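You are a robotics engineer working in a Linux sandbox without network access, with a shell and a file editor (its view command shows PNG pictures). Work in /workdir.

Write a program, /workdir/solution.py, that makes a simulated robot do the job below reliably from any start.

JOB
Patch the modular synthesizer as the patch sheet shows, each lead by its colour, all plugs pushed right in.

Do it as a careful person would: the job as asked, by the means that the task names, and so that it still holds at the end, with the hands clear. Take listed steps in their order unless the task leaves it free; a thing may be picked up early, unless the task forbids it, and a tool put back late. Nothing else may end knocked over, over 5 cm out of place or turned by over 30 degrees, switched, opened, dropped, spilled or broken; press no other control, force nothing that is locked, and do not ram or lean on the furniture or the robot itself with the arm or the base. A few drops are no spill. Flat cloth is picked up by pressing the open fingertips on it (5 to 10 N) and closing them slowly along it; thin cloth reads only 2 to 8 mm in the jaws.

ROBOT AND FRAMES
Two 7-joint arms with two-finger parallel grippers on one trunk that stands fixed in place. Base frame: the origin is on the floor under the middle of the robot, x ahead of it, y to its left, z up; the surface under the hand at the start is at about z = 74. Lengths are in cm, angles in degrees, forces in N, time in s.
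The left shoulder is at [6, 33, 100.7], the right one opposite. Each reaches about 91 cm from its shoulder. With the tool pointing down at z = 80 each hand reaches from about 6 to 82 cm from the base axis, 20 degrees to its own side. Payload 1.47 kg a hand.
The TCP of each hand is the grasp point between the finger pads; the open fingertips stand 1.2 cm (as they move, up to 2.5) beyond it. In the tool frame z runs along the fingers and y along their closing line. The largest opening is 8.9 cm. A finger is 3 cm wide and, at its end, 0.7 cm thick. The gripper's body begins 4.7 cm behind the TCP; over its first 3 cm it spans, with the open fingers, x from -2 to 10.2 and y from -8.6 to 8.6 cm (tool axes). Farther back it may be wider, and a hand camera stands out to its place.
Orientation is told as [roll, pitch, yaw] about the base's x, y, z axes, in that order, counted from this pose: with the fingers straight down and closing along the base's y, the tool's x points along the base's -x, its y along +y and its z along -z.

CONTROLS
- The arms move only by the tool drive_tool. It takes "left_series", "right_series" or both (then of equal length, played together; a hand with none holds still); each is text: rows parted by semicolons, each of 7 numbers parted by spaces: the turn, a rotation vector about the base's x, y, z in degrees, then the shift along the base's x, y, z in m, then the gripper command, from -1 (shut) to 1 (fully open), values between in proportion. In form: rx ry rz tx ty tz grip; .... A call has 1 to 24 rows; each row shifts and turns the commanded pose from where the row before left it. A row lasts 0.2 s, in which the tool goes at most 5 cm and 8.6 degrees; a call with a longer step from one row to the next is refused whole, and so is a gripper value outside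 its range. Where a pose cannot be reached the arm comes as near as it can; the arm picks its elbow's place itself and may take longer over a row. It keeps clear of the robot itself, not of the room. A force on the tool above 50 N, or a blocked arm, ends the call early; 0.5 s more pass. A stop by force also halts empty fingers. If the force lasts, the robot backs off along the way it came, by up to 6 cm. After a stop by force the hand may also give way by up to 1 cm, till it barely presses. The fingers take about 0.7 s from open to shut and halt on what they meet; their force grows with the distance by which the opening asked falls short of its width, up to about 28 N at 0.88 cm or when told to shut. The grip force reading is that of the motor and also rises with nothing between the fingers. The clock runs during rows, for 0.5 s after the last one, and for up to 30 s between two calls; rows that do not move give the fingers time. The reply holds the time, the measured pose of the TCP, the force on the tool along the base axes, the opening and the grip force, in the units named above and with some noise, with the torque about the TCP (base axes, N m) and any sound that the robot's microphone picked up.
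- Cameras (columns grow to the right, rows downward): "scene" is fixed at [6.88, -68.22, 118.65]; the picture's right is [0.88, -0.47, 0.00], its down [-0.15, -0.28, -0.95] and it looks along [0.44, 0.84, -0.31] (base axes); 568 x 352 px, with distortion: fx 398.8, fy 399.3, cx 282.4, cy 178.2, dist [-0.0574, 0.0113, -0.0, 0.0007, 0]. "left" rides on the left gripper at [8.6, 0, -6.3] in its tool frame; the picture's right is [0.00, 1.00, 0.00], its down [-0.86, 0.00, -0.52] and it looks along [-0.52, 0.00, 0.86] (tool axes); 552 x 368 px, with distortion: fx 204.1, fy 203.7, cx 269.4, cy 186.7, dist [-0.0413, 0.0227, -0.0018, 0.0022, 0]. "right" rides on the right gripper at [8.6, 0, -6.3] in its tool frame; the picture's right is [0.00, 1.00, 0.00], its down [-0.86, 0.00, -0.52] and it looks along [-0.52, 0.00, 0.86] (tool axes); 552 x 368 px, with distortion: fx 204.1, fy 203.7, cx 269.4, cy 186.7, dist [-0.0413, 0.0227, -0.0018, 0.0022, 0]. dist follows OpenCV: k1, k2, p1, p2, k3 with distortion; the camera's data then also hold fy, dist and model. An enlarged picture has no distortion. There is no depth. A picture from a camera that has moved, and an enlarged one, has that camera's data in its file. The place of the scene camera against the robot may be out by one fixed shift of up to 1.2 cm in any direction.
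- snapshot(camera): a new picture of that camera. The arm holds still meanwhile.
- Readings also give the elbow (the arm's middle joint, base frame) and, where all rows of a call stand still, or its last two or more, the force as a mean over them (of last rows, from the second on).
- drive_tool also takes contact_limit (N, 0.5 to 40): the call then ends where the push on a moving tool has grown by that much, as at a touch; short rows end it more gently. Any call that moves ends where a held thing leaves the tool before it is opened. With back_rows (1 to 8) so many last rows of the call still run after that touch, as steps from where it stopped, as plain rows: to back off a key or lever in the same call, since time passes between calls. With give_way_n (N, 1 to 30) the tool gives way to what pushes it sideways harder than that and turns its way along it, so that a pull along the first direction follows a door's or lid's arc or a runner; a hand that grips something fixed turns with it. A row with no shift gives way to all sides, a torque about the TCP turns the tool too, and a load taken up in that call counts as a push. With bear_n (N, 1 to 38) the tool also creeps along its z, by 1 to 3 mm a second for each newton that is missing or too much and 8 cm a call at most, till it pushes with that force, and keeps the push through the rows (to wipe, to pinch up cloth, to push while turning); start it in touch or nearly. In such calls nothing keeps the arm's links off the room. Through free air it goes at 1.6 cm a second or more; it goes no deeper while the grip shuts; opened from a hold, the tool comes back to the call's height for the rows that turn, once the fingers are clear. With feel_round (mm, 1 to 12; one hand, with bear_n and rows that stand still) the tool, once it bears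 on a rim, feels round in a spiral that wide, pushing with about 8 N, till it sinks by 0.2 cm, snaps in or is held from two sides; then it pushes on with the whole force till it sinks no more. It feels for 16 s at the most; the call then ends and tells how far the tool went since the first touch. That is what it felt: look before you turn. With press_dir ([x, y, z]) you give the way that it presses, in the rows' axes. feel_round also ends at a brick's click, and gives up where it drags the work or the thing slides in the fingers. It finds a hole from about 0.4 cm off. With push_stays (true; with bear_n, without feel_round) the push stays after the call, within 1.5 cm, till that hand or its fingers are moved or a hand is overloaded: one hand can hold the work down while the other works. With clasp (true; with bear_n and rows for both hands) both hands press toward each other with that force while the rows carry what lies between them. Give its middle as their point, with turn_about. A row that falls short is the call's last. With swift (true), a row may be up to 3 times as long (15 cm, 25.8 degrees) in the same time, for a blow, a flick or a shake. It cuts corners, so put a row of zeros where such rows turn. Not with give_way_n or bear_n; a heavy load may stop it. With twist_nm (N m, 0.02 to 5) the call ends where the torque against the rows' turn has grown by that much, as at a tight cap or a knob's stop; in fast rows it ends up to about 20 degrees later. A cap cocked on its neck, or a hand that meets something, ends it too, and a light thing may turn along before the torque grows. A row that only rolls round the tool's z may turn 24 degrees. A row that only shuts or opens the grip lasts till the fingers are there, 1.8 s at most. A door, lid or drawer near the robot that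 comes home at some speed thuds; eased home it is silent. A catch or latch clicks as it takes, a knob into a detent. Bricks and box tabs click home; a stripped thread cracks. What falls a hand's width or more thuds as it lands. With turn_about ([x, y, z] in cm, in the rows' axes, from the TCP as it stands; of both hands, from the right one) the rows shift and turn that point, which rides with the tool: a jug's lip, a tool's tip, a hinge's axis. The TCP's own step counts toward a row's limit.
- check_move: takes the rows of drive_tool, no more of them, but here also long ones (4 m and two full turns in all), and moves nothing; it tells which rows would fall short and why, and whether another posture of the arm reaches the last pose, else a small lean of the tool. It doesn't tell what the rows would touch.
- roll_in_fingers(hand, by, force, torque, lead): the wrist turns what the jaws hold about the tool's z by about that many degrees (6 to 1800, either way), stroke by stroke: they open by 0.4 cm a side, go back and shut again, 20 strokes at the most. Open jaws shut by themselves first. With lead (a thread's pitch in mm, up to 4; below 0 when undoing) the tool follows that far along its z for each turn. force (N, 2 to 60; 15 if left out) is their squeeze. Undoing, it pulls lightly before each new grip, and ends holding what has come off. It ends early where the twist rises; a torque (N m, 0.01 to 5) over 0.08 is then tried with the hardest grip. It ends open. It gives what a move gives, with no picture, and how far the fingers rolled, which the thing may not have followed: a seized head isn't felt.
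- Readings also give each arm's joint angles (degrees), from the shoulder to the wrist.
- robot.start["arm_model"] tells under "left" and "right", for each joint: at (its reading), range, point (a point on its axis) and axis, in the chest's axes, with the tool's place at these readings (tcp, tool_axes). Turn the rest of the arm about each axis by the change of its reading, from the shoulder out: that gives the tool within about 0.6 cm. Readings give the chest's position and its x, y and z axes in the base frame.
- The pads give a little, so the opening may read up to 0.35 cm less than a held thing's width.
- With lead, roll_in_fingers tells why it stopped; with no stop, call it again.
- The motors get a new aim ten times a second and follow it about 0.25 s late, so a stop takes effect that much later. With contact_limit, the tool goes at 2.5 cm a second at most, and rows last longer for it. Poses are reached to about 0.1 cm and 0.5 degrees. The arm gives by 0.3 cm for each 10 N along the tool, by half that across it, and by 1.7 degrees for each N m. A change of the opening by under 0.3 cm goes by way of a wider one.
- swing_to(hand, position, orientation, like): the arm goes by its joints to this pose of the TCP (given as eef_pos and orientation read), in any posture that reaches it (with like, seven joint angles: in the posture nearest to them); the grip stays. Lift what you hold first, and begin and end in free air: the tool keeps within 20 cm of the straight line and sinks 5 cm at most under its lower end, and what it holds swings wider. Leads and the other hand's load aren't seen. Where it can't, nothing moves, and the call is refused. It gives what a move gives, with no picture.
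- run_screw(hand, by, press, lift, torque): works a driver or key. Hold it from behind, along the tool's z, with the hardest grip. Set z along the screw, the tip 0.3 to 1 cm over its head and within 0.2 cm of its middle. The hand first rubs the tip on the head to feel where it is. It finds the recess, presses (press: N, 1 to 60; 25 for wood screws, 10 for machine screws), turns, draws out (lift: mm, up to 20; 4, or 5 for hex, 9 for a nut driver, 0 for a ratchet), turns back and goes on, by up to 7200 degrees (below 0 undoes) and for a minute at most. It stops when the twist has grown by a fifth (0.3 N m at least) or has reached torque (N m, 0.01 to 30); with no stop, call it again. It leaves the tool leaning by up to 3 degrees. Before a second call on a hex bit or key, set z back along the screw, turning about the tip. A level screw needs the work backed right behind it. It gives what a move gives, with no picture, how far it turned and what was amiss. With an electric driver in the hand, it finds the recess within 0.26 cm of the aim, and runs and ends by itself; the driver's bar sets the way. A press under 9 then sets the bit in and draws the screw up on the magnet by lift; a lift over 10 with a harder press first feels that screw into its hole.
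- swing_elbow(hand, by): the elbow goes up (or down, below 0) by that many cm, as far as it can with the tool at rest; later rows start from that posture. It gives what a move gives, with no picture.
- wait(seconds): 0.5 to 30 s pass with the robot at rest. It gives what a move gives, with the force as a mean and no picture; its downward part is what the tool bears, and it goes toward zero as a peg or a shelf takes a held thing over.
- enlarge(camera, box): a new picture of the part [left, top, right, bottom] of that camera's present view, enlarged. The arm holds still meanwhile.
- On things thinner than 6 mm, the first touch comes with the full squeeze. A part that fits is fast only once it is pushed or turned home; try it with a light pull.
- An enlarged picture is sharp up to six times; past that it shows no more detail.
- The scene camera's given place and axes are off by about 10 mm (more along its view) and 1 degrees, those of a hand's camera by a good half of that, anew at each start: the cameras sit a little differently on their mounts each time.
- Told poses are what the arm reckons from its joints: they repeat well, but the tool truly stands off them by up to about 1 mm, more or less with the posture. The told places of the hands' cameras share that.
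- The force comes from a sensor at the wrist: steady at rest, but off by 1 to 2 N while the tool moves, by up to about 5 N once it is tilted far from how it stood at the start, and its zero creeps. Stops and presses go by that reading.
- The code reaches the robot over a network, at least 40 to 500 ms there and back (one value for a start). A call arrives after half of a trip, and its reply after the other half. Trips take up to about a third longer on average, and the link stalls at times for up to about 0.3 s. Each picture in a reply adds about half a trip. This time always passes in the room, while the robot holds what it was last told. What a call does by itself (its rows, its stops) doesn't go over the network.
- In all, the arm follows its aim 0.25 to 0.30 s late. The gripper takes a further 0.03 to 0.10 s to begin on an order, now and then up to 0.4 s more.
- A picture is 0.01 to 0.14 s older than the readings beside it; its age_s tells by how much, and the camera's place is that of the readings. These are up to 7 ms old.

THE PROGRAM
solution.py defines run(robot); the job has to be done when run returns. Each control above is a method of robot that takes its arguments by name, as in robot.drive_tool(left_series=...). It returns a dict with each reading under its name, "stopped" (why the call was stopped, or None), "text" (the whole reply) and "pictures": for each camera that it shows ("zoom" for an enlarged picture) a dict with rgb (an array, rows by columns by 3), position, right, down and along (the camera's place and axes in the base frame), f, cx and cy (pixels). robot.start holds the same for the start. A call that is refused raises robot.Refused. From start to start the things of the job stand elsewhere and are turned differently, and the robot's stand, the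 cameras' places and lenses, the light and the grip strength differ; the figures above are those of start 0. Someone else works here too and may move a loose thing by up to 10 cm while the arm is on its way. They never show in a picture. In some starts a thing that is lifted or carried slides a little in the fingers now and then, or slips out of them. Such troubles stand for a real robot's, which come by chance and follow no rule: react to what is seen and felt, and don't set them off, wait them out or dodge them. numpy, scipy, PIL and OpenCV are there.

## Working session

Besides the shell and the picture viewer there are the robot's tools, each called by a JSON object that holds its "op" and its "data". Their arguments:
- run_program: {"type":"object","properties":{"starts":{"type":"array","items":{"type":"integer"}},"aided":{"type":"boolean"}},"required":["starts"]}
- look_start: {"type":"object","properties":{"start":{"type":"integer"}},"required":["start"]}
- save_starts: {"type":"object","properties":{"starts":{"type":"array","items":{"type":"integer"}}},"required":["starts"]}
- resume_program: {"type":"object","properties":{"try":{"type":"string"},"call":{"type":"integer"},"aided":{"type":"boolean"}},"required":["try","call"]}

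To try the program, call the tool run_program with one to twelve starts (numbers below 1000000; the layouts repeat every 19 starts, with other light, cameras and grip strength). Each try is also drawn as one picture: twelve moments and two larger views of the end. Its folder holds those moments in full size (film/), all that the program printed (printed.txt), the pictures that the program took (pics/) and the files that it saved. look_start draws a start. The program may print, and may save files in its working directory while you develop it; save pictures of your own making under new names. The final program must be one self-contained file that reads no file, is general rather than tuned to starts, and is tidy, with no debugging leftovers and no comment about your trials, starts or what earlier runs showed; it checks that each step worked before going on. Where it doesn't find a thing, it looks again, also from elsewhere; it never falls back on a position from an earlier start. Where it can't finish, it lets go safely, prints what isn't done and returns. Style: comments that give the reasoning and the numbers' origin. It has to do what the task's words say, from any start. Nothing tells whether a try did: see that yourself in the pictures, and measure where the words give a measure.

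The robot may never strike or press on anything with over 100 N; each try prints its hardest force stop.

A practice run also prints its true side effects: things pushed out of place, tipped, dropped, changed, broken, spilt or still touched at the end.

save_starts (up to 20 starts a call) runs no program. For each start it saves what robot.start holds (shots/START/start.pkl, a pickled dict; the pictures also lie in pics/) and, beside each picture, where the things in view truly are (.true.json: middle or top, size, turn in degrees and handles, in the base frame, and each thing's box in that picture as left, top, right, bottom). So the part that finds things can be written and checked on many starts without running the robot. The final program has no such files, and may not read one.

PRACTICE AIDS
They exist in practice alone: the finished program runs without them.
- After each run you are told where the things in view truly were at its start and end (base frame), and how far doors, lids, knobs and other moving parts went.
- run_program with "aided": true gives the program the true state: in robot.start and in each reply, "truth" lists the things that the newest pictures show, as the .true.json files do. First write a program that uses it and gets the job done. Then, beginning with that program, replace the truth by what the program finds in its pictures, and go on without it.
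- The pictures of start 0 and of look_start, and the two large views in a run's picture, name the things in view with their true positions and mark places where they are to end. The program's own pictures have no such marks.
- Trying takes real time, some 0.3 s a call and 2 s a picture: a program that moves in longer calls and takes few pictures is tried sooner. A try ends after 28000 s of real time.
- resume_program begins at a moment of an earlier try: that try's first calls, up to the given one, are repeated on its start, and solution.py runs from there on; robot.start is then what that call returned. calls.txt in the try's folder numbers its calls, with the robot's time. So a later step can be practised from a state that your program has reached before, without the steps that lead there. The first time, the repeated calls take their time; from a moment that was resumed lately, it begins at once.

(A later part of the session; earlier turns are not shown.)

```bash
cd /workdir && cat src/p7_job.py
```

```text
# ---------------------------------------------------------------------------- the job

# Going in, a jack's spring resists with up to 9 N and then snaps into the pin's groove.
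# From about 17 N on, the plug slides in the fingers.
RIM_PUSH, HOME_PUSH = 7.0, 14.0
SNAG = 5.0              # a free lead pulls with less; 8 N would draw a plug out of its jack
AIMS = ((0, 0), (0, 0), (0, 0.25), (0, -0.25), (0.25, 0), (-0.25, 0))    # a jack takes a pin 0.15 off
HOME = 0.25             # a plug seen to stick out by less is right in; the measure is good to 0.1
TRIANGLE = ((-14, 0), (8, 10), (8, -10))      # three views, by lean and cm aside, fix a lead in space
CROWDED = 4             # cells in the fingers' way; fewer are stray ones, a cable has dozens
ROUNDS, SETBACKS = 3, 7                       # rounds of the job, and setbacks with one lead in each


class Job:
    def __init__(self, robot):
        self.robot, self.readings = robot, dict(robot.start)
        self.hands = [Hand(robot, side, self.readings) for side in ("left", "right")]
        self.room = self.active = None      # the active hand is the one that isn't parked
        self.patch, self.last_seen, self.gaps = {}, {}, {}
        self.way_back = []                  # while a plug is held: back to where it lay
        self.setbacks = Counter()           # by hand, since the last plug went in
        self.tried = np.zeros((0, 3))       # where leads were gripped since then
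        self.re_lays = 0                    # and how often one was laid elsewhere

    @property
    def panel(self):
        return self.room.panel

    @property
    def seated(self):
        return self.room.seated

    # ---- getting about

    def other_arm(self, hand):
        """The balls of the other arm, as it is or as it will be once it has made room."""
        other = self.hands[hand is self.hands[0]]
        return other.model.links((PARKED if other is self.active else other.joints)[None])[0]

    def margin(self, hand, route):
        """How comfortably a hand could run through a route, from its best posture."""
        if self.room.hand_clearance(route) < 0.2:
            return -99.0
        return hand.model.plan([raised(route[0])] + route, self.room, self.other_arm(hand))[1].max(initial=-99.0)

    def margin_now(self, hand, route):
        """The same from the posture that it has."""
        if self.room.hand_clearance(route) < 0:
            return -99.0
        return hand.model.follow(hand.joints[None], [hand.pose] + route, self.room, self.other_arm(hand))[0]

    def way_up(self, hand, pose):
        """The pose at a safe height over this one. A nearly stretched arm draws in as it rises."""
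        inward = unit((hand.model.shoulder - pose[0]) * [1, 1, 0]) * (pose[0][2] < SAFE_Z - 1)
        ends = [raised((pose[0] + cm * inward, pose[1])) for cm in (0, 5, 10, 15)]
        return max(ends, key=lambda end: min(1.0, hand.model.follow(hand.joints[None], [hand.pose, pose, end],
                                                                    self.room, self.other_arm(hand))[0]))

    def swing(self, hand, joints, pose=None):
        """Swing the empty hand to a posture, if there is a clear way."""
        way = hand.model.swing_way(hand.joints, joints, self.room, self.other_arm(hand))
        for via in way or ():
            hand.swing(via, pose if via is way[-1] else None)
        note("swung", n=len(way or ()), aim=joints, off=hand.joints - joints)  #DBG
        return way is not None

    def travel(self, hand, route):
        """Bring the empty hand to the route's first pose, in a posture that lasts through it."""
        if self.active not in (None, hand):
            self.park(self.active)
        self.active, over = hand, [self.way_up(hand, hand.pose), raised(route[0])]
        postures, margins = hand.model.plan(over[1:] + route, self.room, self.other_arm(hand))
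        direct = self.margin_now(hand, over + route)
        note("travel", side=hand.side, margin=margins.max(initial=-99.0), direct=direct, joints=hand.joints)  #DBG
        if (direct > max(margins.max(initial=0) - 0.7, 0) and (np.abs(hand.joints) < POSTURE_LIMITS + 3).all()
                and self.room.hand_clearance(over) > 2):
            return hand.move(*over, route[0])
        hand.move(over[0], insist=False)
        # Of equally clear postures, the one that leaves the joints nearest to their middles.
        merits = margins - np.abs(postures - PARKED)[:, :6].sum(1) / 150
        for k in np.argsort(-merits)[:8]:
            if margins[k] > 0 and self.swing(hand, postures[k], over[1]):
                return hand.move(route[0])
        raise Trouble("no posture of the arm is clear")

    def park(self, hand):
        self.active = hand
        hand.move(self.way_up(hand, hand.pose), insist=False)
        if not self.swing(hand, PARKED):
            raise Trouble(f"the {hand.side} arm finds no clear way back")
        self.active = None

    def go_over(self, point, stops):
        """Bring a calibrated camera 30 cm from a point, to the first of the stops (lean, cm
        aside) and ready for the others. Returns the hand and the stops' poses."""
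        costs = {h: 12 * (self.setbacks[h] - (h is self.active)) - h.outward * point[1] for h in self.hands}
        for hand in sorted(costs, key=costs.get):
            azimuth = heading(point - hand.model.shoulder)
            for inward in (0, 8):
                for yaw in (self.panel.yaw, azimuth + 25 * hand.outward, azimuth - 25 * hand.outward):
                    poses = [viewpoint(point + (aside - inward * hand.outward) * direction(yaw + 90), 30.0, yaw, lean)
                             for lean, aside in stops]
                    if self.margin(hand, poses) > 1:
                        self.calibrate(hand)
                        self.travel(hand, poses)
                        return hand, poses
        return None, []

    # ---- finding things

    def look_round(self):
        """The panel, the wall and the leads, roughly, from where the hands are."""
        for lean in (0, 15, -15):
            for hand in self.hands if lean else ():
                hand.move((hand.pose[0] + 3 * UP, attitude(0, lean)))
            views = [hand.look() for hand in self.hands]
            found = [board for board in map(locate_panel, views) if board is not None]
            if found:
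                break
        else:
            raise Trouble("the synthesizer is not in view")
        panel = Board(np.r_[np.mean([b.origin[:2] for b in found], 0), JACK_Z],
                      np.mean([b.yaw for b in found]), TILT)
        # An unseen wall is taken to be as near as the left arm leaves room for.
        self.room = Room(panel, (find_wall(views[0], panel) or 48.0) - 1.0)
        self.wall_picture = views[0].picture
        for colour in COLOURS:
            plugs = [plug for view in views for plug in glimpse_plugs(view, colour, self.room)]
            if plugs:
                self.last_seen[colour] = max(plugs, key=lambda plug: plug.score).middle

    def sheet_views(self):
        """The sheet in the fixed camera, then in a hand's from over the case."""
        middle = self.panel.over_table(0, -26, SHEET_Z - 5 - TABLE)
        box = zoom_box(View(self.robot.start["pictures"]["scene"]), middle, 2.3)
        yield View(self.hands[0].call("enlarge", camera="scene", box=box)["pictures"]["zoom"])
        for hand in self.hands:
            for lean in (35, 20):
                pose = viewpoint(middle, 48.0, self.panel.yaw, lean)
                if self.margin(hand, [pose]) > 1:
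                    self.travel(hand, [pose])
                    yield hand.look(middle, 1.3)

    def read_patch(self):
        for view in self.sheet_views():
            score, sheet = search_sheet(view, self.panel)
            patch = read_sheet(view, sheet) if score > 0.55 else None
            note("sheet", view=view, score=score, patch=patch)  #DBG
            if patch:
                return patch
        raise Trouble("the patch sheet is not legible")

    def calibrate(self, hand):
        """Find how the hand's camera really sits; it may be more than 1 cm off."""
        if hand.calibrated:
            return
        pictures = []
        for yaw, lean in ((0, 5), (45, 20), (10, 38), (-30, 20), (25, 0)):
            target = self.panel.at(-3 * hand.outward, 3.0)
            pose = viewpoint(target, 24.0, self.panel.yaw + yaw * hand.outward, lean)
            if len(pictures) < 4 and self.margin(hand, [pose]) > 0.5:
                self.travel(hand, [pose])
                pictures.append(hand.look(target, 1.7).picture)
        fitted = fit_mount(pictures, self.panel)
        if fitted is None:
            self.follow_panel()
            raise Trouble("the panel was not seen well enough")
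        hand.mount, self.room.panel = fitted
        hand.calibrated = True
        if hand is self.hands[0]:
            wall = find_wall(View(self.wall_picture, hand.mount), self.panel)
            self.room.wall = wall or self.room.wall
        note("calibrated", side=hand.side, n=len(pictures), mount=hand.mount, origin=self.panel.origin, yaw=self.panel.yaw, wall=self.room.wall)  #DBG

    def is_in_place(self, board):
        """Whether the panel, as just seen, is where it was. One view places it to about 0.4."""
        return board is not None and np.abs(mark_points(board) - mark_points(self.panel)).max() < 1.0

    def follow_panel(self):
        """Look at the whole synthesizer from high up, in case it has been moved."""
        for lean in (10, 25):
            pose = viewpoint(self.panel.origin, 40.0, self.panel.yaw, lean)
            for hand in sorted(self.hands, key=lambda hand: hand is not self.active):
                if self.margin(hand, [pose]) > 0.5:
                    self.travel(hand, [pose])
                    board = locate_panel(hand.look())
                    note("overview", found=board is not None, in_place=self.is_in_place(board))  #DBG
                    if board is not None:
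                        if not self.is_in_place(board):
                            self.room.panel = Board(np.r_[board.origin[:2], JACK_Z], board.yaw, TILT)
                            note("panel moved", origin=board.origin, yaw=board.yaw)  #DBG
                        return

    def survey(self, colour, wanted):
        """The loose plugs of a colour and the leads round them."""
        places = [self.panel.over_table(s, out) for out in (10, 22) for s in (-10, 10, -30, 30)]
        if colour in self.last_seen:
            known = self.last_seen[colour]
            places = [known] + sorted(places, key=lambda place: np.linalg.norm(place - known))
        for place in places:
            for may_move_on in (True, False):
                hand, poses = self.go_over(place, TRIANGLE)
                views = [hand.look()] if hand else []
                plugs = [plug for view in views for plug in glimpse_plugs(view, colour, self.room)]
                if not (may_move_on and plugs and np.linalg.norm(plugs[0].middle - place) > 7):
                    break
                place = plugs[0].middle
            if hand and (plugs or place is places[0]):
                for pose in poses[1:]:
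                    hand.move(pose)
                    views.append(hand.look())
                if not any(self.is_in_place(fit_panel(view, self.panel)) for view in views):
                    self.follow_panel()
                leads = Leads(views, place, self.room)
                plugs = leads.loose_plugs(colour)
                plugs = [plug for plug in plugs if plug.score > plugs[0].score - 0.15][:wanted]
                note("survey", views=views, colour=colour, point=place, plugs=plugs, panel=self.panel, seated=dict(self.seated))  #DBG
                if plugs:
                    self.last_seen[colour] = np.mean([plug.middle for plug in plugs], 0)
                    return plugs, leads
        raise DeadEnd(f"no loose {colour} plug is in view")

    # ---- taking a plug up and laying it down

    def sighting_jack(self, colour, jack):
        """The nearest jack in front of which a held plug stands out from its ground."""
        return min((j for j in LIGHT_JACKS if self.seated.get(j) != colour), key=lambda j: abs(j - jack))

    def seated_end(self, colour):
        """The jack that holds one plug of this lead, or None."""
        return next((jack for jack, seated in self.seated.items() if seated == colour), None)

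    def jack_route(self, hold, colour, plug, jack):
        column, height = self.sighting_jack(colour, jack), LOW if self.seated_end(colour) is None else LOOP_CLEAR
        return (carry_route(self.panel, hold, plug, height, JACKS[column], self.panel.yaw, TILT)
                + [at_jack(self.panel, hold, column, *SIGHTING), at_jack(self.panel, hold, jack, 2.5, 2.5),
                   at_jack(self.panel, hold, jack, 0.0, 0.0)])

    def look_closely(self, hand, hold, colour, plug, jack):
        """Measure a plug from over its grasp, in a posture that lasts all the way to its jack."""
        for _ in range(2):
            route = pick_route(self.room, hold, plug)
            self.travel(hand, route + self.jack_route(hold, colour, plug, jack))
            views = [hand.look(plug.middle, 3.0)]
            hand.move(route[1])
            views.append(hand.look(plug.middle, 3.5))
            rough = plug  #DBG
            plug = fit_plug(views, colour, plug)
            note("fit", views=views, colour=colour, rough=rough, plug=plug)  #DBG
            if plug.score < 0.35:
                raise Trouble(f"the {colour} plug is no longer there")
            if abs(plug.dip) < 4 and plug.middle[2] < TABLE + BODY_R + 0.2:
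                plug = Plug(np.r_[plug.middle[:2], TABLE + BODY_R], plug.yaw, 0.0)
            route = pick_route(self.room, hold, plug)[1:] + self.jack_route(hold, colour, plug, jack)
            if self.margin_now(hand, route) > -0.5:
                return plug
        raise Trouble(f"the {colour} plug does not lie as it seemed")

    def close_on(self, hand, grasp, on_table):
        """Come down to a grasp from over it and shut the fingers. Returns whether they felt the table."""
        over = grasp[0] + 0.6 * UP, grasp[1]
        hand.move(backed(over, HOVER - 1), backed(over, 3.0))
        if hand.move(over, step=0.5, contact_limit=4.0):
            raise Trouble("the fingers came down on something")
        touched = hand.move((grasp[0] - 0.3 * on_table * UP, grasp[1]), step=0.12, contact_limit=2.0)
        sunk = grasp[0][2] - hand.pose[0][2]  #DBG
        hand.open_to(0.0)
        note("grasp", touched=touched, sunk=sunk, flat=on_table, opening=hand.reading("opening"), off=hand.pose[0] - grasp[0], q=hand.joints)  #DBG
        return on_table and touched and hand.pose[0][2] < grasp[0][2] + 0.15      # higher, it is a cable

    def pick(self, hand, colour, plug, jack):
        """Take a plug for its jack and return how it is held."""
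        self.calibrate(hand)
< truncated lines 276-369 >
..._round in ((0.0, True), (0.0, False), (TILT, True), (TILT, False)):
                hold = Hold.planned(lean, turned_round, behind + (0.7 if lean else 1.5))
                grasp = hold.pose(piece.tip, yaw)
                yield (abs(behind - 3) + 8 * abs(tangent[2]) + 0.1 * lean + 12 * self.times_tried(grasp)
                       + 5 * np.sqrt(crowding(others, grasp))), hold, piece

    def re_lay(self, colour, plugs, jack, leads, whole):
        """Lay one of the plugs that are covered, hang or are out of reach where a hand can take it to its jack."""
        options = [(*grip, plug) for plug in plugs for grip in self.grips(colour, plug, leads)]
        options.sort(key=lambda option: option[0])
        within_reach = ((hand, hold, piece, plug) for _, hold, piece, plug in options
                        for hand in self.hands if self.margin(hand, way_down(hold, piece)) > 0.5)
        spots = {}
        for hand, hold, piece, plug in islice(within_reach, 16):
            others = leads.others(colour, leads.trace(colour, plug))
            if plug not in spots:
                spots[plug] = self.free_spots(colour, plug, jack, leads.besides(colour) if whole else others, whole)
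            # It is first drawn back low, from under whatever lies over it.
            ahead, left, up = ((others - plug.tip) @ plug_frame(plug.yaw, 0.0)).T
            slide = -ahead[(np.abs(left) < 0.8) & (up > 0) & (ahead > -TAIL - 1)].min(initial=0.0)
            drawn = Plug(piece.middle - slide * piece.axis + 0.6 * UP, piece.yaw, 0.0)
            down = way_down(hold, piece)
            for spot in spots[plug]:
                route = [hold.pose(drawn.tip, drawn.yaw)] + lay_route(self.panel, hold, drawn, spot, whole)
                if self.margin(hand, down + route) > 0.5:
                    note("re-lay", side=hand.side, whole=whole, piece=piece, behind=-hold.position[0], tool=hold.axes[:, 0], crowd=crowding(others, down[1]), slide=slide, spot=spot)  #DBG
                    self.tried = np.r_[self.tried, [down[1][0]]]
                    self.calibrate(hand)
                    self.travel(hand, down + route)
                    self.close_on(hand, down[1], piece.middle[2] < TABLE + BODY_R + 0.3)
                    if not hand.holds_something:
                        raise Trouble(f"the fingers missed the {colour} lead")
                    self.last_seen[colour] = spot.middle
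                    self.carry(hand, *route[:-2], retrace=True)
                    self.lay_down(hand, route[-2:])
                    return True
        return False

    def reach_seated(self, jack, sticks_out, onward):
        """Bring open fingers round a plug in its jack. Returns the hand, or None if neither
        could go on through the poses."""
        grasp = at_jack(self.panel, Hold.planned(), jack, -0.3, sticks_out + 0.6 - PIN)
        route = [backed(grasp, 7.0), grasp] + onward
        for hand in sorted(self.hands, key=lambda hand: hand is not self.active):
            if self.margin(hand, route) > 0.3:
                self.calibrate(hand)
                self.travel(hand, route)
                hand.open_to(LOOSE_OPENING)
                if hand.move(grasp, step=1.0, contact_limit=4.0):
                    raise Trouble("the fingers came down on something")
                return hand
        return None

    def start_over(self, colour, plug, leads):
        """Unplug a lead whose free end cannot be got at, lift it right out and lay it afresh."""
        jack, hold = self.seated_end(colour), Hold.planned()
        pulled = at_jack(self.panel, hold, jack, -0.3, 2.0)
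        for spot in self.free_spots(colour, plug, jack, leads.besides(colour), True):
            route = lay_route(self.panel, hold, hold.plug(pulled), spot, True)[1:]
            hand = self.reach_seated(jack, 0.0, [pulled] + route)
            if hand:
                note("start over", side=hand.side, spot=spot)  #DBG
                hand.open_to(0.0)
                if not hand.holds_plug or hand.move(pulled, step=0.4, contact_limit=HOME_PUSH):
                    raise Trouble(f"the {colour} plug does not come out")
                del self.seated[jack]
                self.last_seen[colour] = spot.middle
                self.carry(hand, *route[:-2], retrace=True)
                self.lay_down(hand, route[-2:])
                return True
        return False

    # ---- plugging in

    def sight(self, hand, hold, colour, jack):
        """Measure the plug in the fingers and its jack with the same camera: (hold, panel)."""
        self.carry(hand, at_jack(self.panel, hold, self.sighting_jack(colour, jack), *SIGHTING))
        if not hand.holds_plug:
            raise Trouble(f"the {colour} plug has slid out of the pads")
        expected = hold.plug(hand.pose)
        view = hand.look(expected.middle, 5.0)
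        plug = fit_held(view, colour, expected)
        note("in hand", view=view, colour=colour, expected=expected, plug=plug, d=(plug.tip - expected.tip) @ plug_frame(expected.yaw, expected.dip), pose=hand.pose, opening=hand.reading("opening"))  #DBG
        if plug.score > 0.15:
            hold = Hold.measured(plug, hand.pose)
        self.carry(hand, at_jack(self.panel, hold, jack, 2.5, 2.5), at_jack(self.panel, hold, jack, 0.0, 1.5))
        view = hand.look(self.panel.at(JACKS[jack]), 1.5)
        seen = fit_panel(view, self.panel, (0.7, 0.35, 0.2))
        note("stand-off", view=view, panel=self.panel, seen=seen, jack=jack, d=None if seen is None else self.panel.local(seen.at(JACKS[jack])) - [JACKS[jack], 0, 0])  #DBG
        if seen is None:
            raise Trouble("the panel is not where it was")
        return hold, Board(self.panel.origin + seen.at(JACKS[jack]) - self.panel.at(JACKS[jack]), self.panel.yaw, TILT)

    def press(self, hand, hold, panel):
        """Push along the jack's axis in short steps and yield sideways, or the pin would jam.
        Returns how deep it got."""
        zero = hand.reading("wrist_force")
        trace = []  #DBG
        for _ in range(16):
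            force = panel.axes @ (hand.reading("wrist_force") - zero)
            depth = -panel.local(hold.plug(hand.pose).tip)[2]
            trace.append("%.2f:%.0f,%.0f,%.0f" % (depth, *force))  #DBG
            if force[2] > (HOME_PUSH if depth > 0.4 else RIM_PUSH):
                break
            hand.drive([(np.zeros(3), np.r_[0.015 * force[:2], -0.25] @ panel.axes)])
        # The arm springs by 1 cm for 30 N: take the load off, without pulling.
        hand.drive([(np.zeros(3), force[2] / 30 * panel.normal)])
        note("press", trace=" ".join(trace), snapped=hand.snapped, rest=panel.axes @ (hand.reading("wrist_force") - zero))  #DBG
        return depth

    def push_home(self, hand, hold, panel, jack, sticks_out):
        """Grip a plug that its jack already bears, fully and well back, and push it right home."""
        hand.move(at_jack(panel, hold, jack, -0.3, sticks_out + 0.6 - PIN), step=1.0)
        hand.open_to(0.0)
        if hand.holds_plug:
            self.press(hand, hold, panel)
        self.let_go(hand)

    def insert(self, hand, hold, colour, jack):
        """Carry the held plug to its jack and push it home."""
        route = self.jack_route(hold, colour, hold.plug(hand.pose), jack)
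        self.last_seen[colour] = (self.last_seen[colour] + self.panel.over_table(JACKS[jack], 8)) / 2
        self.carry(hand, *route[:3], retrace=True)
        self.way_back.insert(0, route[2])
        for attempt, (aside, u) in enumerate(AIMS):
            if attempt < 2:         # a miss may have shifted the plug in the fingers
                hold, panel = self.sight(hand, hold, colour, jack)
            hand.move(at_jack(panel, hold, jack, u, 0.5, aside), step=0.6)
            hand.snapped = False
            depth = self.press(hand, hold, panel)
            if hand.snapped or depth > 0.9:
                self.seated[jack], self.way_back, self.tried, self.re_lays = colour, [], np.zeros((0, 3)), 0
                self.setbacks.clear()
                hand.open_to(LOOSE_OPENING)
                return self.push_home(hand, hold, panel, jack, PIN - depth)
            hand.move(at_jack(panel, hold, jack, u, 1.0, aside), at_jack(panel, hold, jack, 2.5, 2.5), step=0.7)
        raise Trouble(f"the {colour} plug does not find its jack")

    def plug_one(self, colour, free):
        """Put one more plug of this lead in, or lay it so that it can be."""
        plugs, leads = self.survey(colour, len(free))

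        def merit(choice):
            # The other plug stays lying flat and in the open if this one moves away from it.
            plug, jack = choice
            s, others = self.panel.local(plug.tip)[0], [self.panel.local(p.tip)[0] for p in plugs if p is not plug]
            away = np.sign(s - others[0]) * (JACKS[jack] - others[0]) if others else 0
            return min(away, 10) - 0.1 * abs(JACKS[jack] - s)

        choices = sorted(((plug, jack) for plug in plugs for jack in free), key=merit,
                         reverse=sum(self.setbacks.values()) % 4 < 2)      # two failures: try the other
        crowds = []
        for plug, jack in choices:
            grasp = Hold.planned().pose(plug.tip, plug.yaw, plug.dip)
            # The lead's own cable mostly just gives way; another one would be lifted along.
            crowds.append(0.8 * crowding(leads.besides(colour), grasp)
                          + 0.2 * crowding(leads.others(colour, leads.trace(colour, plug)), grasp))
            hand = crowds[-1] < CROWDED and self.times_tried(grasp) < 2 and self.hand_for(colour, plug, jack, 0.3)
            note("choice", side=hand and hand.side, colour=colour, jack=jack, plug=plug, crowd=crowds[-1], merit=merit((plug, jack)))  #DBG
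            if hand:
                return self.insert(hand, self.pick(hand, colour, plug, jack), colour, jack)
        # Moving just the plug is gentlest. Where that hasn't helped, the whole lead is moved.
        self.re_lays += 1
        re_lay = partial(self.re_lay, colour, plugs, choices[0][1], leads)
        ways = [partial(re_lay, False),
                partial(re_lay, True) if len(free) == 2 else partial(self.start_over, colour, plugs[0], leads)]
        whole_first = (self.re_lays > 1 or min(crowds) >= CROWDED) if len(free) == 2 else self.re_lays % 3 == 0
        if not any(way() for way in ways[::-1 if whole_first else 1]):
            raise DeadEnd(f"the {colour} plug lies where no hand can take it")

    def push_again(self, jack, sticks_out):
        """Push home a plug that is in its jack but not right in."""
        hand = self.reach_seated(jack, sticks_out, [])
        if hand:
            self.push_home(hand, Hold.planned(), self.panel, jack, sticks_out)

    # ---- checking, and getting over setbacks

    def inspect(self):
        """See which of the sheet's jacks hold their plugs. Returns how far each of those sticks out."""
        wanted = {jack: colour for colour, jacks in self.patch.items() for jack in jacks}
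        found = {}
        for stop in ((0, 0), (-10, 6), (-10, -6)):     # a cable may hide a plug from one side
            for half in (range(0, 6), range(6, 12)):
                doubtful = [jack for jack in half if jack in wanted and found.get(jack, PIN) > HOME]
                point = self.panel.at(JACKS[half].mean(), 0, 2)
                hand = doubtful and self.go_over(point, [stop])[0]
                view = hand and hand.look(point, 2.3)
                seen = view and fit_panel(view, self.panel, (0.7, 0.35, 0.2))
                if view and not seen:
                    self.follow_panel()
                for jack in doubtful if seen else ():
                    gap = stick_out(view, wanted[jack], seen, jack)
                    if gap is not None:
                        found[jack] = min(gap, found.get(jack, PIN))
                if seen:  #DBG
                    note("final", view=view, panel=self.panel, found={j: round(float(g), 2) for j, g in found.items() if j in half})  #DBG
        self.room.seated = {jack: wanted[jack] for jack in found}
        return found

    def get_clear(self, hand):
        """Put a held lead back, open the fingers and draw them up from among the leads."""
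        if self.way_back and hand.holds_something:
            self.lay_down(hand, self.way_back)
        elif hand.grip < -0.9:
            self.let_go(hand)
        elif hand.pose[0][2] < SAFE_Z - 5:
            self.withdraw(hand)

    def recover(self, hand):
        """Get clear, at the second go if need be, and park: a cramped posture would only fail again."""
        self.setbacks[hand] += 1
        for step in (self.get_clear, self.get_clear, self.park) if hand else ():
            try:
                step(hand)
            except Trouble as trouble:
                print(f"Setback in getting clear: {trouble}.")
            self.way_back = []

    def attempt(self, step, *arguments):
        """Take a step. After a setback, leave the hand empty and clear, and return what it was."""
        try:
            return step(*arguments)
        except (Trouble, ValueError) as trouble:        # a fit may also fail on a useless picture
            print(f"Setback: {trouble}.")
            self.recover(self.active)
            return trouble

    def plug_lead(self, colour):
        for _ in range(2 + SETBACKS):
            free = [jack for jack in self.patch[colour] if jack not in self.seated]
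            if not free or isinstance(self.attempt(self.plug_one, colour, free), DeadEnd):
                return

    def check(self):
        self.gaps = {}
        self.gaps = self.inspect()

    def undone(self):
        return [f"{colour} plug in jack {jack + 1}" for colour, jacks in self.patch.items()
                for jack in jacks if self.gaps.get(jack, PIN) > HOME]

    def prepare(self):
        self.look_round()
        for hand in self.hands:
            hand.open_to(READY_OPENING)
            self.attempt(self.park, hand)
        self.patch = self.read_patch()

    def patch_all(self):
        for _ in range(ROUNDS):
            for colour in self.patch:       # in the sheet's order
                self.plug_lead(colour)
            self.attempt(self.check)
            loose = {jack: gap for jack, gap in self.gaps.items() if gap > HOME}
            for jack, gap in loose.items():
                self.attempt(self.push_again, jack, gap)
            if loose:
                self.attempt(self.check)
            if not self.undone():
                break
        if self.active:
            self.attempt(self.park, self.active)
        print("in:", len(self.gaps), "worst %.2f" % max(self.gaps.values(), default=9))  #DBG
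        print(f"Not done: {', '.join(self.undone())}." if self.undone() else "All plugs are right in.")


def run(robot):
    job = Job(robot)
    try:
        job.prepare()
    except Trouble as trouble:
        print(f"Nothing is patched: {trouble}.")
    else:
        job.patch_all()
```

```bash
cd /workdir && sed -n 272,372p src/p7_job.py
```

```text
    def pick(self, hand, colour, plug, jack):
        """Take a plug for its jack and return how it is held."""
        self.calibrate(hand)
        hold = Hold.planned()
        self.tried = np.r_[self.tried, [hold.pose(plug.tip, plug.yaw, plug.dip)[0]]]
        plug = self.look_closely(hand, hold, colour, plug, jack)
        felt_table = self.close_on(hand, hold.pose(plug.tip, plug.yaw, plug.dip), plug.dip == 0)
        if not hand.holds_plug:
            raise Trouble(f"the fingers did not close on the {colour} plug alone")
        # The pads centre the plug; a flat one lies on the table that they have just felt.
        held = Hold.measured(plug, hand.pose)
        position = hold.position + (held.position - hold.position) * [1, 0, not felt_table]
        return Hold(position, turn([0, turn_between(hold.axes, held.axes)[1], 0]) @ hold.axes)

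    def carry(self, hand, *poses, retrace=False):
        """Take a held lead through the poses; with `retrace`, a setback will come back this way."""
        for pose in poses:
            if retrace:
                self.way_back.insert(0, (hand.pose[0] + 0.6 * UP, hand.pose[1]))
            before = hand.reading("wrist_force")  #DBG
            if hand.move(pose, step=2.0, contact_limit=SNAG):
                note("caught", force=hand.reading("wrist_force") - before, at=hand.pose[0], aim=pose[0])  #DBG
                raise Trouble("the lead is caught on something")

    def lay_down(self, hand, route):
        if not hand.move(*route, step=2.0, contact_limit=SNAG):
            hand.shift(-0.9 * UP, step=0.15, contact_limit=2.0)
        hand.open_to(LOOSE_OPENING)
        hand.shift(1.2 * UP, contact_limit=SNAG)
        self.let_go(hand, WIDE_OPENING)

    def let_go(self, hand, opening=LOOSE_OPENING):
        self.way_back = []
        hand.open_to(opening)
        self.withdraw(hand)

    def withdraw(self, hand):
        """Draw the open fingers up from among the leads. A cable can hook over the top of a
        pad: it then gets slack, and the finger goes from under it the way that it pulls."""
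        for _ in range(5):
            before, clear = hand.reading("wrist_force"), backed(hand.pose, 4.0)
            if not hand.move(clear, self.way_up(hand, clear), step=2.0, contact_limit=SNAG):
                hand.grip = 2 * READY_OPENING / FULL_OPENING - 1
                return
            pull, aside = hand.reading("wrist_force") - before, hand.pose[1][:, 1]
            note("hooked", pull=pull, at=hand.pose[0])  #DBG
            hand.shift(-3 * UP, contact_limit=SNAG)
            hand.open_to(WIDE_OPENING)
            hand.shift(2 * np.sign(pull @ aside) * aside, contact_limit=SNAG)
        raise Trouble("a cable is caught on the fingers")

    def hand_for(self, colour, plug, jack, least):
        """The hand that can best take this plug to this jack, or None."""
        hold = Hold.planned()
        route = pick_route(self.room, hold, plug) + self.jack_route(hold, colour, plug, jack)
        merits = {hand: min(margin, 2.5) + 0.5 * (hand is self.active) - self.setbacks[hand]
                  for hand in self.hands if (margin := self.margin(hand, route)) > least}
        return max(merits, key=merits.get, default=None)

    def times_tried(self, grasp):
        return np.count_nonzero(np.linalg.norm(self.tried - grasp[0], axis=1) < 1.0)

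    def free_spots(self, colour, plug, jack, others, whole):
        """Roomy places near by to lay a plug, from which a hand can take it to its jack."""
        end = self.seated_end(colour)
        places = [self.panel.over_table(s, out, BODY_R) for s in range(-33, 34, 3) for out in (9, 12, 15)]
        if whole or end is None:
            spots = [Plug(place, self.panel.yaw + yaw, 0.0) for place in places for yaw in (-30, -10, 10, 30)]
        else:       # let go, the plug turns its tail to the bow that the seated end's cable makes
            bow = self.panel.over_table(JACKS[end], 15, BODY_R)
            spots = [Plug(place, heading(place - bow), 0.0) for place in places if 8 < np.linalg.norm(place - bow) < 16]
        others = others[::3] * [1, 1, 0]

        def merit(spot):
            ahead, left, _ = ((others - spot.middle) @ plug_frame(spot.yaw, 0.0)).T
            gaps = np.hypot(ahead - np.clip(ahead, -4, 2), left - np.clip(left, 0, 8 * whole))
            moved = np.linalg.norm(spot.middle - plug.middle)
            return 10 * gaps.min(initial=4.0) - 0.5 * moved - 40 * (moved < 4) - 0.1 * abs(wrapped(spot.yaw - plug.yaw))

        def usable(spot):       # the cable may turn the plug back a little
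            sprung = Plug(spot.middle, spot.yaw + np.clip(wrapped(plug.yaw - spot.yaw), -10, 10), 0.0)
            return self.hand_for(colour, sprung, jack, 1.0)

        return list(islice(filter(usable, sorted(spots, key=merit, reverse=True)[:120]), 8))

    def grips(self, colour, plug, leads):
        """Ways to take hold of a lead near this plug: a cost, least for a clear place near the plug;
        the hold; and the straight, level plug that stands in for that piece of the lead."""
        line = leads.trace(colour, plug)
        others = leads.others(colour, line)
        for behind in range(2, len(line) - 1):
            tangent = unit(line[behind - 1] - line[behind + 1])
            # The fingertips go 1.2 below the cable, or down to the table.
            gripped = np.r_[line[behind, :2], max(line[behind, 2] - 1.2, TABLE) + BODY_R]
            yaw = heading(tangent)
            piece = Plug(gripped + (behind - MIDDLE) * direction(yaw), yaw, 0.0)
            for lean, turned_round in ((0.0, True), (0.0, False), (TILT, True), (TILT, False)):
                hold = Hold.planned(lean, turned_round, behind + (0.7 if lean else 1.5))
                grasp = hold.pose(piece.tip, yaw)
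                yield (abs(behind - 3) + 8 * abs(tangent[2]) + 0.1 * lean + 12 * self.times_tried(grasp)
```

```bash
cd /workdir && cat src/p5_arm.py
```

```text
# ---------------------------------------------------------------------------- arms

# Corners of the hand with nearly shut fingers, in its tool frame: fingertips, linkage,
# body, the box on its back, and the camera.
HAND_CORNERS = np.array([(x, side * y, z) for side in (-1, 1) for x, y, z in (
    (1.5, 1.9, 2.5), (-1.5, 1.9, 2.5), (1.5, 2.6, -0.5), (-1.5, 2.6, -0.5), (1.9, 5.9, -4.0),
    (-1.9, 5.9, -4.0), (-2.6, 4.0, -4.7), (-3.75, 5.2, -7.7), (3.75, 5.2, -7.7), (-6.3, 3.0, -8.7),
    (-6.3, 3.0, -13.2), (10.2, 2.5, -4.7), (10.2, 2.5, -9.0))])
HAND_HULLS = [ConvexHull(HAND_CORNERS[(HAND_CORNERS[:, 2] >= back) & (HAND_CORNERS[:, 2] <= front)]).equations
              for back, front in ((-0.5, 2.5), (-4.0, -0.5), (-13.2, -4.0))]    # fingers, linkage, the rest
# Balls that cover the arm's links, from pictures of it: a joint's pivot, and how far to go
# from there along which joints' axes. The elbow's housing stands 13 cm out to one side.
LINKS = ((1, {1: 8.5}), (1, {1: 8, 2: 13}), (1, {2: 20}), (3, {}), (3, {3: -7.5}), (5, {3: -7, 4: -23}),
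         (5, {4: -22}), (5, {4: -11, 5: -2}), (5, {5: -4}), (5, {}), (6, {6: -11}))
LINK_RADIUS = 5.5
FAR_BALLS, NEAR_BALLS = [0, 1, 2, 3, 11, 12, 13, 14], [4, 5]      # hand and forearm can meet the shoulder
MAST, MAST_RADIUS = np.array([-8.0, 0.0]), 3.5      # the robot's own, as pictured, and 1 cm that the arms leave it
ELBOW_PLAY = 2.0        # the controller places the elbow itself, a few degrees off the model
ELBOW_RANGE = (35.0, 169.0)       # from nearly stretched to so folded that the arm shuns itself
FASTEST_JOINT = 26.0    # degrees for one step of a path
ROLL_STOP = 173.0       # the last joint's stop is at 175
WRIST_ROLLS = np.isin(range(7), (4, 6))
POSTURE_LIMITS = np.array([150, 80, 115, 180, ROLL_STOP, 180, ROLL_STOP])     # elbow up
PARKED = np.array([-12, -45, 12, 122, 9, 102, -120.0])    # drawn in, the elbow clear of the wall
AMPLE = 3.0             # a margin of so many cm needs no improving; 2 degrees count as 1 cm


class Room:
    """What the arms must keep off: the table, the synthesizer with the plugs that are
    in it (`seated`, colours by jack), the sheet, the left wall and the robot's mast."""

    def __init__(self, panel, wall):
        self.panel, self.wall, self.seated = panel, wall, {}

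    def faces(self, points):
        """How far the points are outside each face of the case."""
        s, _, n = np.moveaxis(self.panel.local(points), -1, 0)
        return np.stack([s - CASE_HALF, -s - CASE_HALF, n - 0.3, self.panel.out(points) - CASE_FRONT,
                         points[..., 2] - CASE_TOP], -1)

    def shows(self, view, points):
        """Whether a hand's camera sees the points, past its own fingers and past the case."""
        x, y, depth = np.moveaxis((points - view.eye) @ view.axes.T, -1, 0)
        fingers = (y > 0.08 * depth) & (np.abs(x) < np.maximum(0.25 * depth, 1.25 * y))
        here, there = self.faces(points), self.faces(view.eye)
        crossing = here / (here - there + 1e-9)
        enters = np.where(here > 0, np.where(there > 0, 2, crossing), 0).max(-1)
        leaves = np.where(there > 0, crossing, 1).min(-1)
        return view.inside(view.project(points)) & ~fingers & (enters >= leaves)

    def clearance(self, points):
        s, u, n = np.moveaxis(self.panel.local(points), -1, 0)
        z, case = points[..., 2], self.faces(points).max(-1)
        knobs = np.max([np.abs(s) - CASE_HALF, n - KNOB_HEIGHT, np.abs(u - KNOB_U) - KNOB_RADIUS], 0)
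        # The sheet's riser stands square to the table behind the case, up to 8 cm to either side.
        front = self.panel.over_table(np.sign(self.panel.yaw) * CASE_HALF, -CASE_BACK)[0] - 3
        front = front + np.tan(np.radians(SHEET_TILT)) * np.maximum(z - CASE_TOP, 0)
        sheet = np.maximum(np.abs(points[..., 1] - self.panel.origin[1]) - 31, front - points[..., 0])
        mast = np.linalg.norm(points[..., :2] - MAST, axis=-1) - MAST_RADIUS
        return np.min([case, knobs, sheet, mast, self.wall - points[..., 1]], 0)

    def hand_clearance(self, poses):
        """The least gap of the hand along a path; only its fingertips may reach the table."""
        positions, axes = (np.array(part) for part in zip(*in_steps(poses)))
        corners = positions[:, None] + HAND_CORNERS @ axes.transpose(0, 2, 1)
        heights = corners[..., 2] - TABLE + 0.8 * (HAND_CORNERS[:, 2] > 0)
        # The case's slanted edges and the plugs could poke in between the hand's corners.
        spikes = [self.panel.at(s * CASE_HALF, np.arange(-4.5, 11, 1.5), 0.3) for s in (-1, 1)]
        spikes += [self.panel.at(JACKS[jack], 0, np.arange(1.0, TAIL - PIN, 0.9)) for jack in self.seated]
        local = (np.concatenate(spikes) - positions[:, None]) @ axes
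        local = local[(np.abs(local[..., 1]) > 0.1) | (local[..., 2] < -1)]    # but for a plug to be gripped
        poke = min((local @ hull[:, :3].T + hull[:, 3]).max(-1).min() for hull in HAND_HULLS) - TAIL_R
        return min(self.clearance(corners).min(), heights.min(), poke)


def in_steps(poses, length=3.0, angle=8.0):
    """The straight path through the poses (position, axes), cut into short steps."""
    steps = [poses[0]]
    for (a, a_axes), (b, b_axes) in zip(poses, poses[1:]):
        rotation = turn_between(a_axes, b_axes)
        count = int(max(np.linalg.norm(b - a) / length, np.linalg.norm(rotation) / angle)) + 1
        steps += [(a + (b - a) * k / count, turn(rotation * k / count) @ a_axes) for k in range(1, count + 1)]
    return steps


class Kinematics:
    """An arm's model, for many postures at once. The last joint works close to its stop when
    the camera trails the fingers, and at the stop the controller swings the elbow out by
    itself. So each task starts from a posture that is known to carry through all of it."""

    def __init__(self, start, side):
        model = {key: np.array(value, float) for key, value in start["arm_model"][side].items()}
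        chest, axes = np.array(start["chest position"]), np.array(start["chest axes"])
        pivots, hinges = chest + model["point"] @ axes, unit(model["axis"]) @ axes
        self.at, (self.low, self.high) = model["at"], model["range"].T
        self.shoulder, self.sense = pivots[0], np.sign(hinges[0, 2])
        self.tool, self.lines, self.twists = np.eye(4), np.zeros((7, 4, 2)), np.zeros((7, 4, 4))
        self.tool[:3] = np.c_[(model["tool_axes"] @ axes).T, chest + model["tcp"] @ axes]
        self.lines[:, :3], self.lines[:, 3, 0] = np.stack([pivots, hinges], -1), 1
        self.twists[:, :3, :3] = np.cross(np.eye(3), hinges[:, None])
        self.twists[:, :3, 3] = np.cross(pivots, hinges)

    def chain(self, joints):
        """The tool's position and axes, and a point and the axis of each joint."""
        angles = np.radians(joints - self.at)[..., None, None]
        frames = np.eye(4) + np.sin(angles) * self.twists + (1 - np.cos(angles)) * (self.twists @ self.twists)
        for k in range(1, 7):
            frames[:, k] = frames[:, k - 1] @ frames[:, k]
        tool, lines = frames[:, 6] @ self.tool, frames @ self.lines
        return tool[:, :3, 3], tool[:, :3, :3], lines[..., :3, 0], lines[..., :3, 1]

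    def pose(self, joints):
        position, axes = self.chain(joints[None])[:2]
        return position[0], axes[0]

    def approach(self, joints, pose, rounds, stop=np.inf):
        """Reach a pose by the least turning of the joints, as the controller does; where the
        last joint is at `stop`, the others make up for it. Returns the joints and the miss."""
        def turning(jacobian):
            normal = jacobian.transpose(0, 2, 1) @ jacobian + 0.3 * np.eye(6)
            return np.degrees(jacobian @ np.linalg.solve(normal, error[..., None]))[..., 0]

        for _ in range(rounds):
            position, axes, pivots, hinges = self.chain(joints)
            error = np.c_[pose[0] - position,       # a radian counts as much as 30 cm
                          30 * Rotation.from_matrix(pose[1] @ axes.transpose(0, 2, 1)).as_rotvec()]
            jacobian = np.concatenate([np.cross(hinges, position[:, None] - pivots), 30 * hinges], 2)
            step = turning(jacobian)
            stopped = (np.abs(joints + step) > np.maximum(stop, np.abs(joints))) & WRIST_ROLLS
            if stopped.any():
                jacobian[stopped] = 0
                step = turning(jacobian)
            joints = joints + step / np.maximum(np.abs(step).max(1, keepdims=True) / 20, 1)
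        return joints, np.linalg.norm(error, axis=1)

    def postures(self, pose):
        """Distinct postures for a pose, with the elbow on either side and the wrist bent either way."""
        azimuth = heading(pose[0] - self.shoulder) * self.sense
        seeds = np.array([[azimuth + swivel, lift, -0.8 * swivel, 110, *wrist, 0]
                          for swivel in range(-90, 91, 15) for lift in (-35, 25)
                          for wrist in ((-50, 60), (50, 60), (-130, -60), (130, -60))], float)
        for rounds in (6, 14):
            seeds[:, 6] = 0         # any roll will do: it is wrapped into its range afterwards
            x, y, _ = (pose[1][:, 0] @ self.chain(seeds)[1]).T
            seeds[:, 6] = -self.sense * np.degrees(np.arctan2(y, x))
            seeds, miss = self.approach(seeds, pose, rounds)
        found = wrapped(seeds[miss < 0.1])
        found = found[(np.abs(found) < POSTURE_LIMITS).all(1)]
        return found[np.unique(np.round(found / 15), axis=0, return_index=True)[1]]

    def links(self, joints):
        """Centres of balls of LINK_RADIUS that cover the arm; the first four are the hand."""
        position, axes, pivots, hinges = self.chain(joints)
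        balls = [position + axes @ point for point in ([0, 0, -2], [0, 0, -8], [6, 0, -7], [0, 0, -15])]
        balls += [pivots[:, pivot] + self.sense * sum(cm * hinges[:, k] for k, cm in offsets.items())
                  for pivot, offsets in LINKS]
        return np.stack(balls, 1)

    def margins(self, joints, room, other, with_hand=False):
        """How far each posture is from a joint's stop, itself, the room and the other arm's balls."""
        angles = np.c_[np.minimum(joints - self.low, self.high - joints)[:, ~WRIST_ROLLS],
                       joints[:, 3] - ELBOW_RANGE[0], ELBOW_RANGE[1] - joints[:, 3]]
        balls = self.links(joints)
        apart = cdist(balls.reshape(-1, 3), other).reshape(len(joints), -1).min(1) - 2 * LINK_RADIUS - 3
        folded = np.linalg.norm(balls[:, FAR_BALLS, None] - balls[:, None, NEAR_BALLS], axis=-1).min((1, 2))
        balls = balls[:, 0 if with_hand else 4:]
        # 7 cm over the table, the links pass over whatever else lies on it.
        gaps = np.minimum(room.clearance(balls) - ELBOW_PLAY, balls[..., 2] - TABLE - 7).min(1) - LINK_RADIUS
        return np.minimum(np.min([angles.min(1) / 2, gaps, apart, folded - 2 * LINK_RADIUS - 1], 0), AMPLE)

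    def follow(self, joints, poses, room, other):
        """The least margin of each posture while the tool runs through the poses."""
        least, alive = np.full(len(joints), AMPLE), np.arange(len(joints))
        for pose in in_steps(poses):
            if len(alive):
                moved, miss = self.approach(joints, pose, 3, ROLL_STOP)
                # Near a singular posture a small step takes a large turn of some joint.
                haste = np.minimum((FASTEST_JOINT - np.abs(moved - joints).max(1)) / 2, 1 + np.abs(moved[:, 5]) / 8)
                margin = np.where(miss < 0.5, np.minimum(self.margins(moved, room, other), haste), -99)
                least[alive] = np.minimum(least[alive], margin)
                joints, alive = moved[margin > -2], alive[margin > -2]
        return least

    def plan(self, poses, room, other):
        """Postures in which to begin the poses, and the margin of each."""
        found = self.postures(poses[0])
        return found, self.follow(found, poses, room, other)

    def swing_way(self, start, end, room, other):
        """Postures to swing through by the joints, straight or by a detour; None if no way is
        clear. Where an end is tight, the way need only be no tighter."""
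        def clear(a, b):
            steps = a + (b - a) * np.linspace(0, 1, 14)[:, None, None]
            margins = self.margins(steps.reshape(-1, 7), room, other, with_hand=True).reshape(14, -1)
            return margins.min(0) > np.min([margins[0], margins[-1], np.ones(margins.shape[1])], 0) - 0.15

        if clear(start[None], end[None])[0]:
            return [end]
        random = np.random.default_rng(0)
        vias = start + (end - start) * random.random((500, 7)) + random.normal(0, 20, (500, 7))
        vias[::2, :4] = PARKED[:4] + random.normal(0, 20, (250, 4))
        vias = vias[(np.abs(vias) < POSTURE_LIMITS).all(1)]
        vias = vias[self.margins(vias, room, other, with_hand=True) > 1.5]
        vias = vias[np.argsort(np.linalg.norm(vias - start, axis=1) + np.linalg.norm(vias - end, axis=1))]
        if not len(vias):
            return None
        first, last = (clear(a[None], vias) for a in (start, end))
        if (first & last).any():
            return [vias[first & last][0], end]
        for via in vias[first][:12] if last.any() else ():
            onward = clear(via[None], vias[last])
            if onward.any():
                return [via, vias[last][onward][0], end]
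        return None


class Trouble(Exception):
    """A step did not work. The job lets go, looks again and tries anew."""


class DeadEnd(Trouble):
    """Trying anew would change nothing; the lead is left till the next round."""


class Hand:
    """One arm's readings and motions."""

    def __init__(self, robot, side, readings):
        self.robot, self.side, self.readings = robot, side, readings
        self.outward = 1 if side == "left" else -1
        self.model = Kinematics(robot.start, side)
        self.mount, self.calibrated, self.grip, self.snapped = np.zeros(6), False, 1.0, False
        self.first_picture, self.first_pose = robot.start["pictures"][side], self.pose

    def reading(self, name):
        return np.array(self.readings[f"{self.side}_{name}"], float)

    @property
    def pose(self):
        orientation = Rotation.from_euler("xyz", self.reading("orientation"), degrees=True)
        return self.reading("eef_pos"), orientation.as_matrix() @ FINGERS_DOWN

    @property
    def joints(self):
        return self.reading("joint angles")

    @property
    def holds_something(self):
        return self.grip < -0.9 and self.reading("opening") > CABLE_R

    @property
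    def holds_plug(self):
        """The shut fingers read a plug's body, not its neck, a cable or two things."""
        return self.grip < -0.9 and 0.9 < self.reading("opening") < 1.25

    def call(self, control, **arguments):
        try:
            reply = getattr(self.robot, control)(**arguments)
        except self.robot.Refused as refusal:
            raise Trouble(f"{control} was refused: {refusal}") from refusal
        self.readings.update(reply)
        self.snapped |= any("heard" in line and "snap" in line for line in reply["text"].splitlines())
        return reply

    def drive(self, rows, **options):
        """Run rows of (turn, shift in cm). Returns whether a touch ended them."""
        for first in range(0, len(rows), 24):
            series = ";".join(" ".join(f"{v:.6f}" for v in (*rotation, *(shift / 100), self.grip))
                              for rotation, shift in rows[first:first + 24])
            stopped = self.call("drive_tool", **{f"{self.side}_series": series}, **options).get("stopped")
            if stopped and "contact_limit" in options and "as was asked" in stopped:
                return True
            if stopped:
                raise Trouble(stopped)
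        return False

    def move(self, *poses, step=4.0, insist=True, **options):
        """Go through the poses in straight lines, `step` cm a row; without `insist`, as far as the arm can."""
        steps = in_steps([self.pose, *poses], step, min(2.5 * step, 7.0) + 0.5)
        touched = self.drive([(turn_between(a[1], b[1]), b[0] - a[0]) for a, b in zip(steps, steps[1:])],
                             **options)
        if insist and not touched and np.linalg.norm(self.pose[0] - poses[-1][0]) > 1.5:
            raise Trouble("the arm fell short")
        return touched

    def shift(self, by, **options):
        position, axes = self.pose
        return self.move((position + by, axes), **options)

    def open_to(self, opening):
        self.grip = 2 * opening / FULL_OPENING - 1
        self.drive([(np.zeros(3), np.zeros(3))])

    def swing(self, joints, pose=None):
        """Go straight by the joints. In parts of 60 degrees the tool strays by less than
        swing_to allows, so the arm takes the way that was checked."""
        count = int(np.abs(joints - self.joints)[:6].max() / 60) + 1
        for k, like in enumerate(np.linspace(self.joints, joints, count + 1)[1:], 1):
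            position, axes = pose if pose and k == count else self.model.pose(like)
            orientation = Rotation.from_matrix(axes @ FINGERS_DOWN).as_euler("xyz", degrees=True)
            reply = self.call("swing_to", hand=self.side, position=position.tolist(),
                              orientation=orientation.tolist(), like=like.tolist())
            if reply.get("stopped"):
                raise Trouble(reply["stopped"])

    def look(self, point=None, zoom=1.0):
        """A view from this hand's camera, enlarged about the point if one is given."""
        if point is None:
            return View(self.call("snapshot", camera=self.side)["pictures"][self.side], self.mount)
        # Where the point would have been in the first picture, had it ridden with the hand.
        (position, axes), (first_position, first_axes) = self.pose, self.first_pose
        point = first_position + first_axes @ axes.T @ (point - position)
        box = zoom_box(View(self.first_picture, self.mount), point, zoom)
        return View(self.call("enlarge", camera=self.side, box=box)["pictures"]["zoom"], self.mount)


def zoom_box(view, point, zoom):
    size = np.array(view.rgb.shape[1::-1], float)
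    half = size / zoom / 2
    middle = np.clip(view.project(point), half, size - half)
    return np.r_[middle - half, middle + half].round().astype(int).tolist()
```

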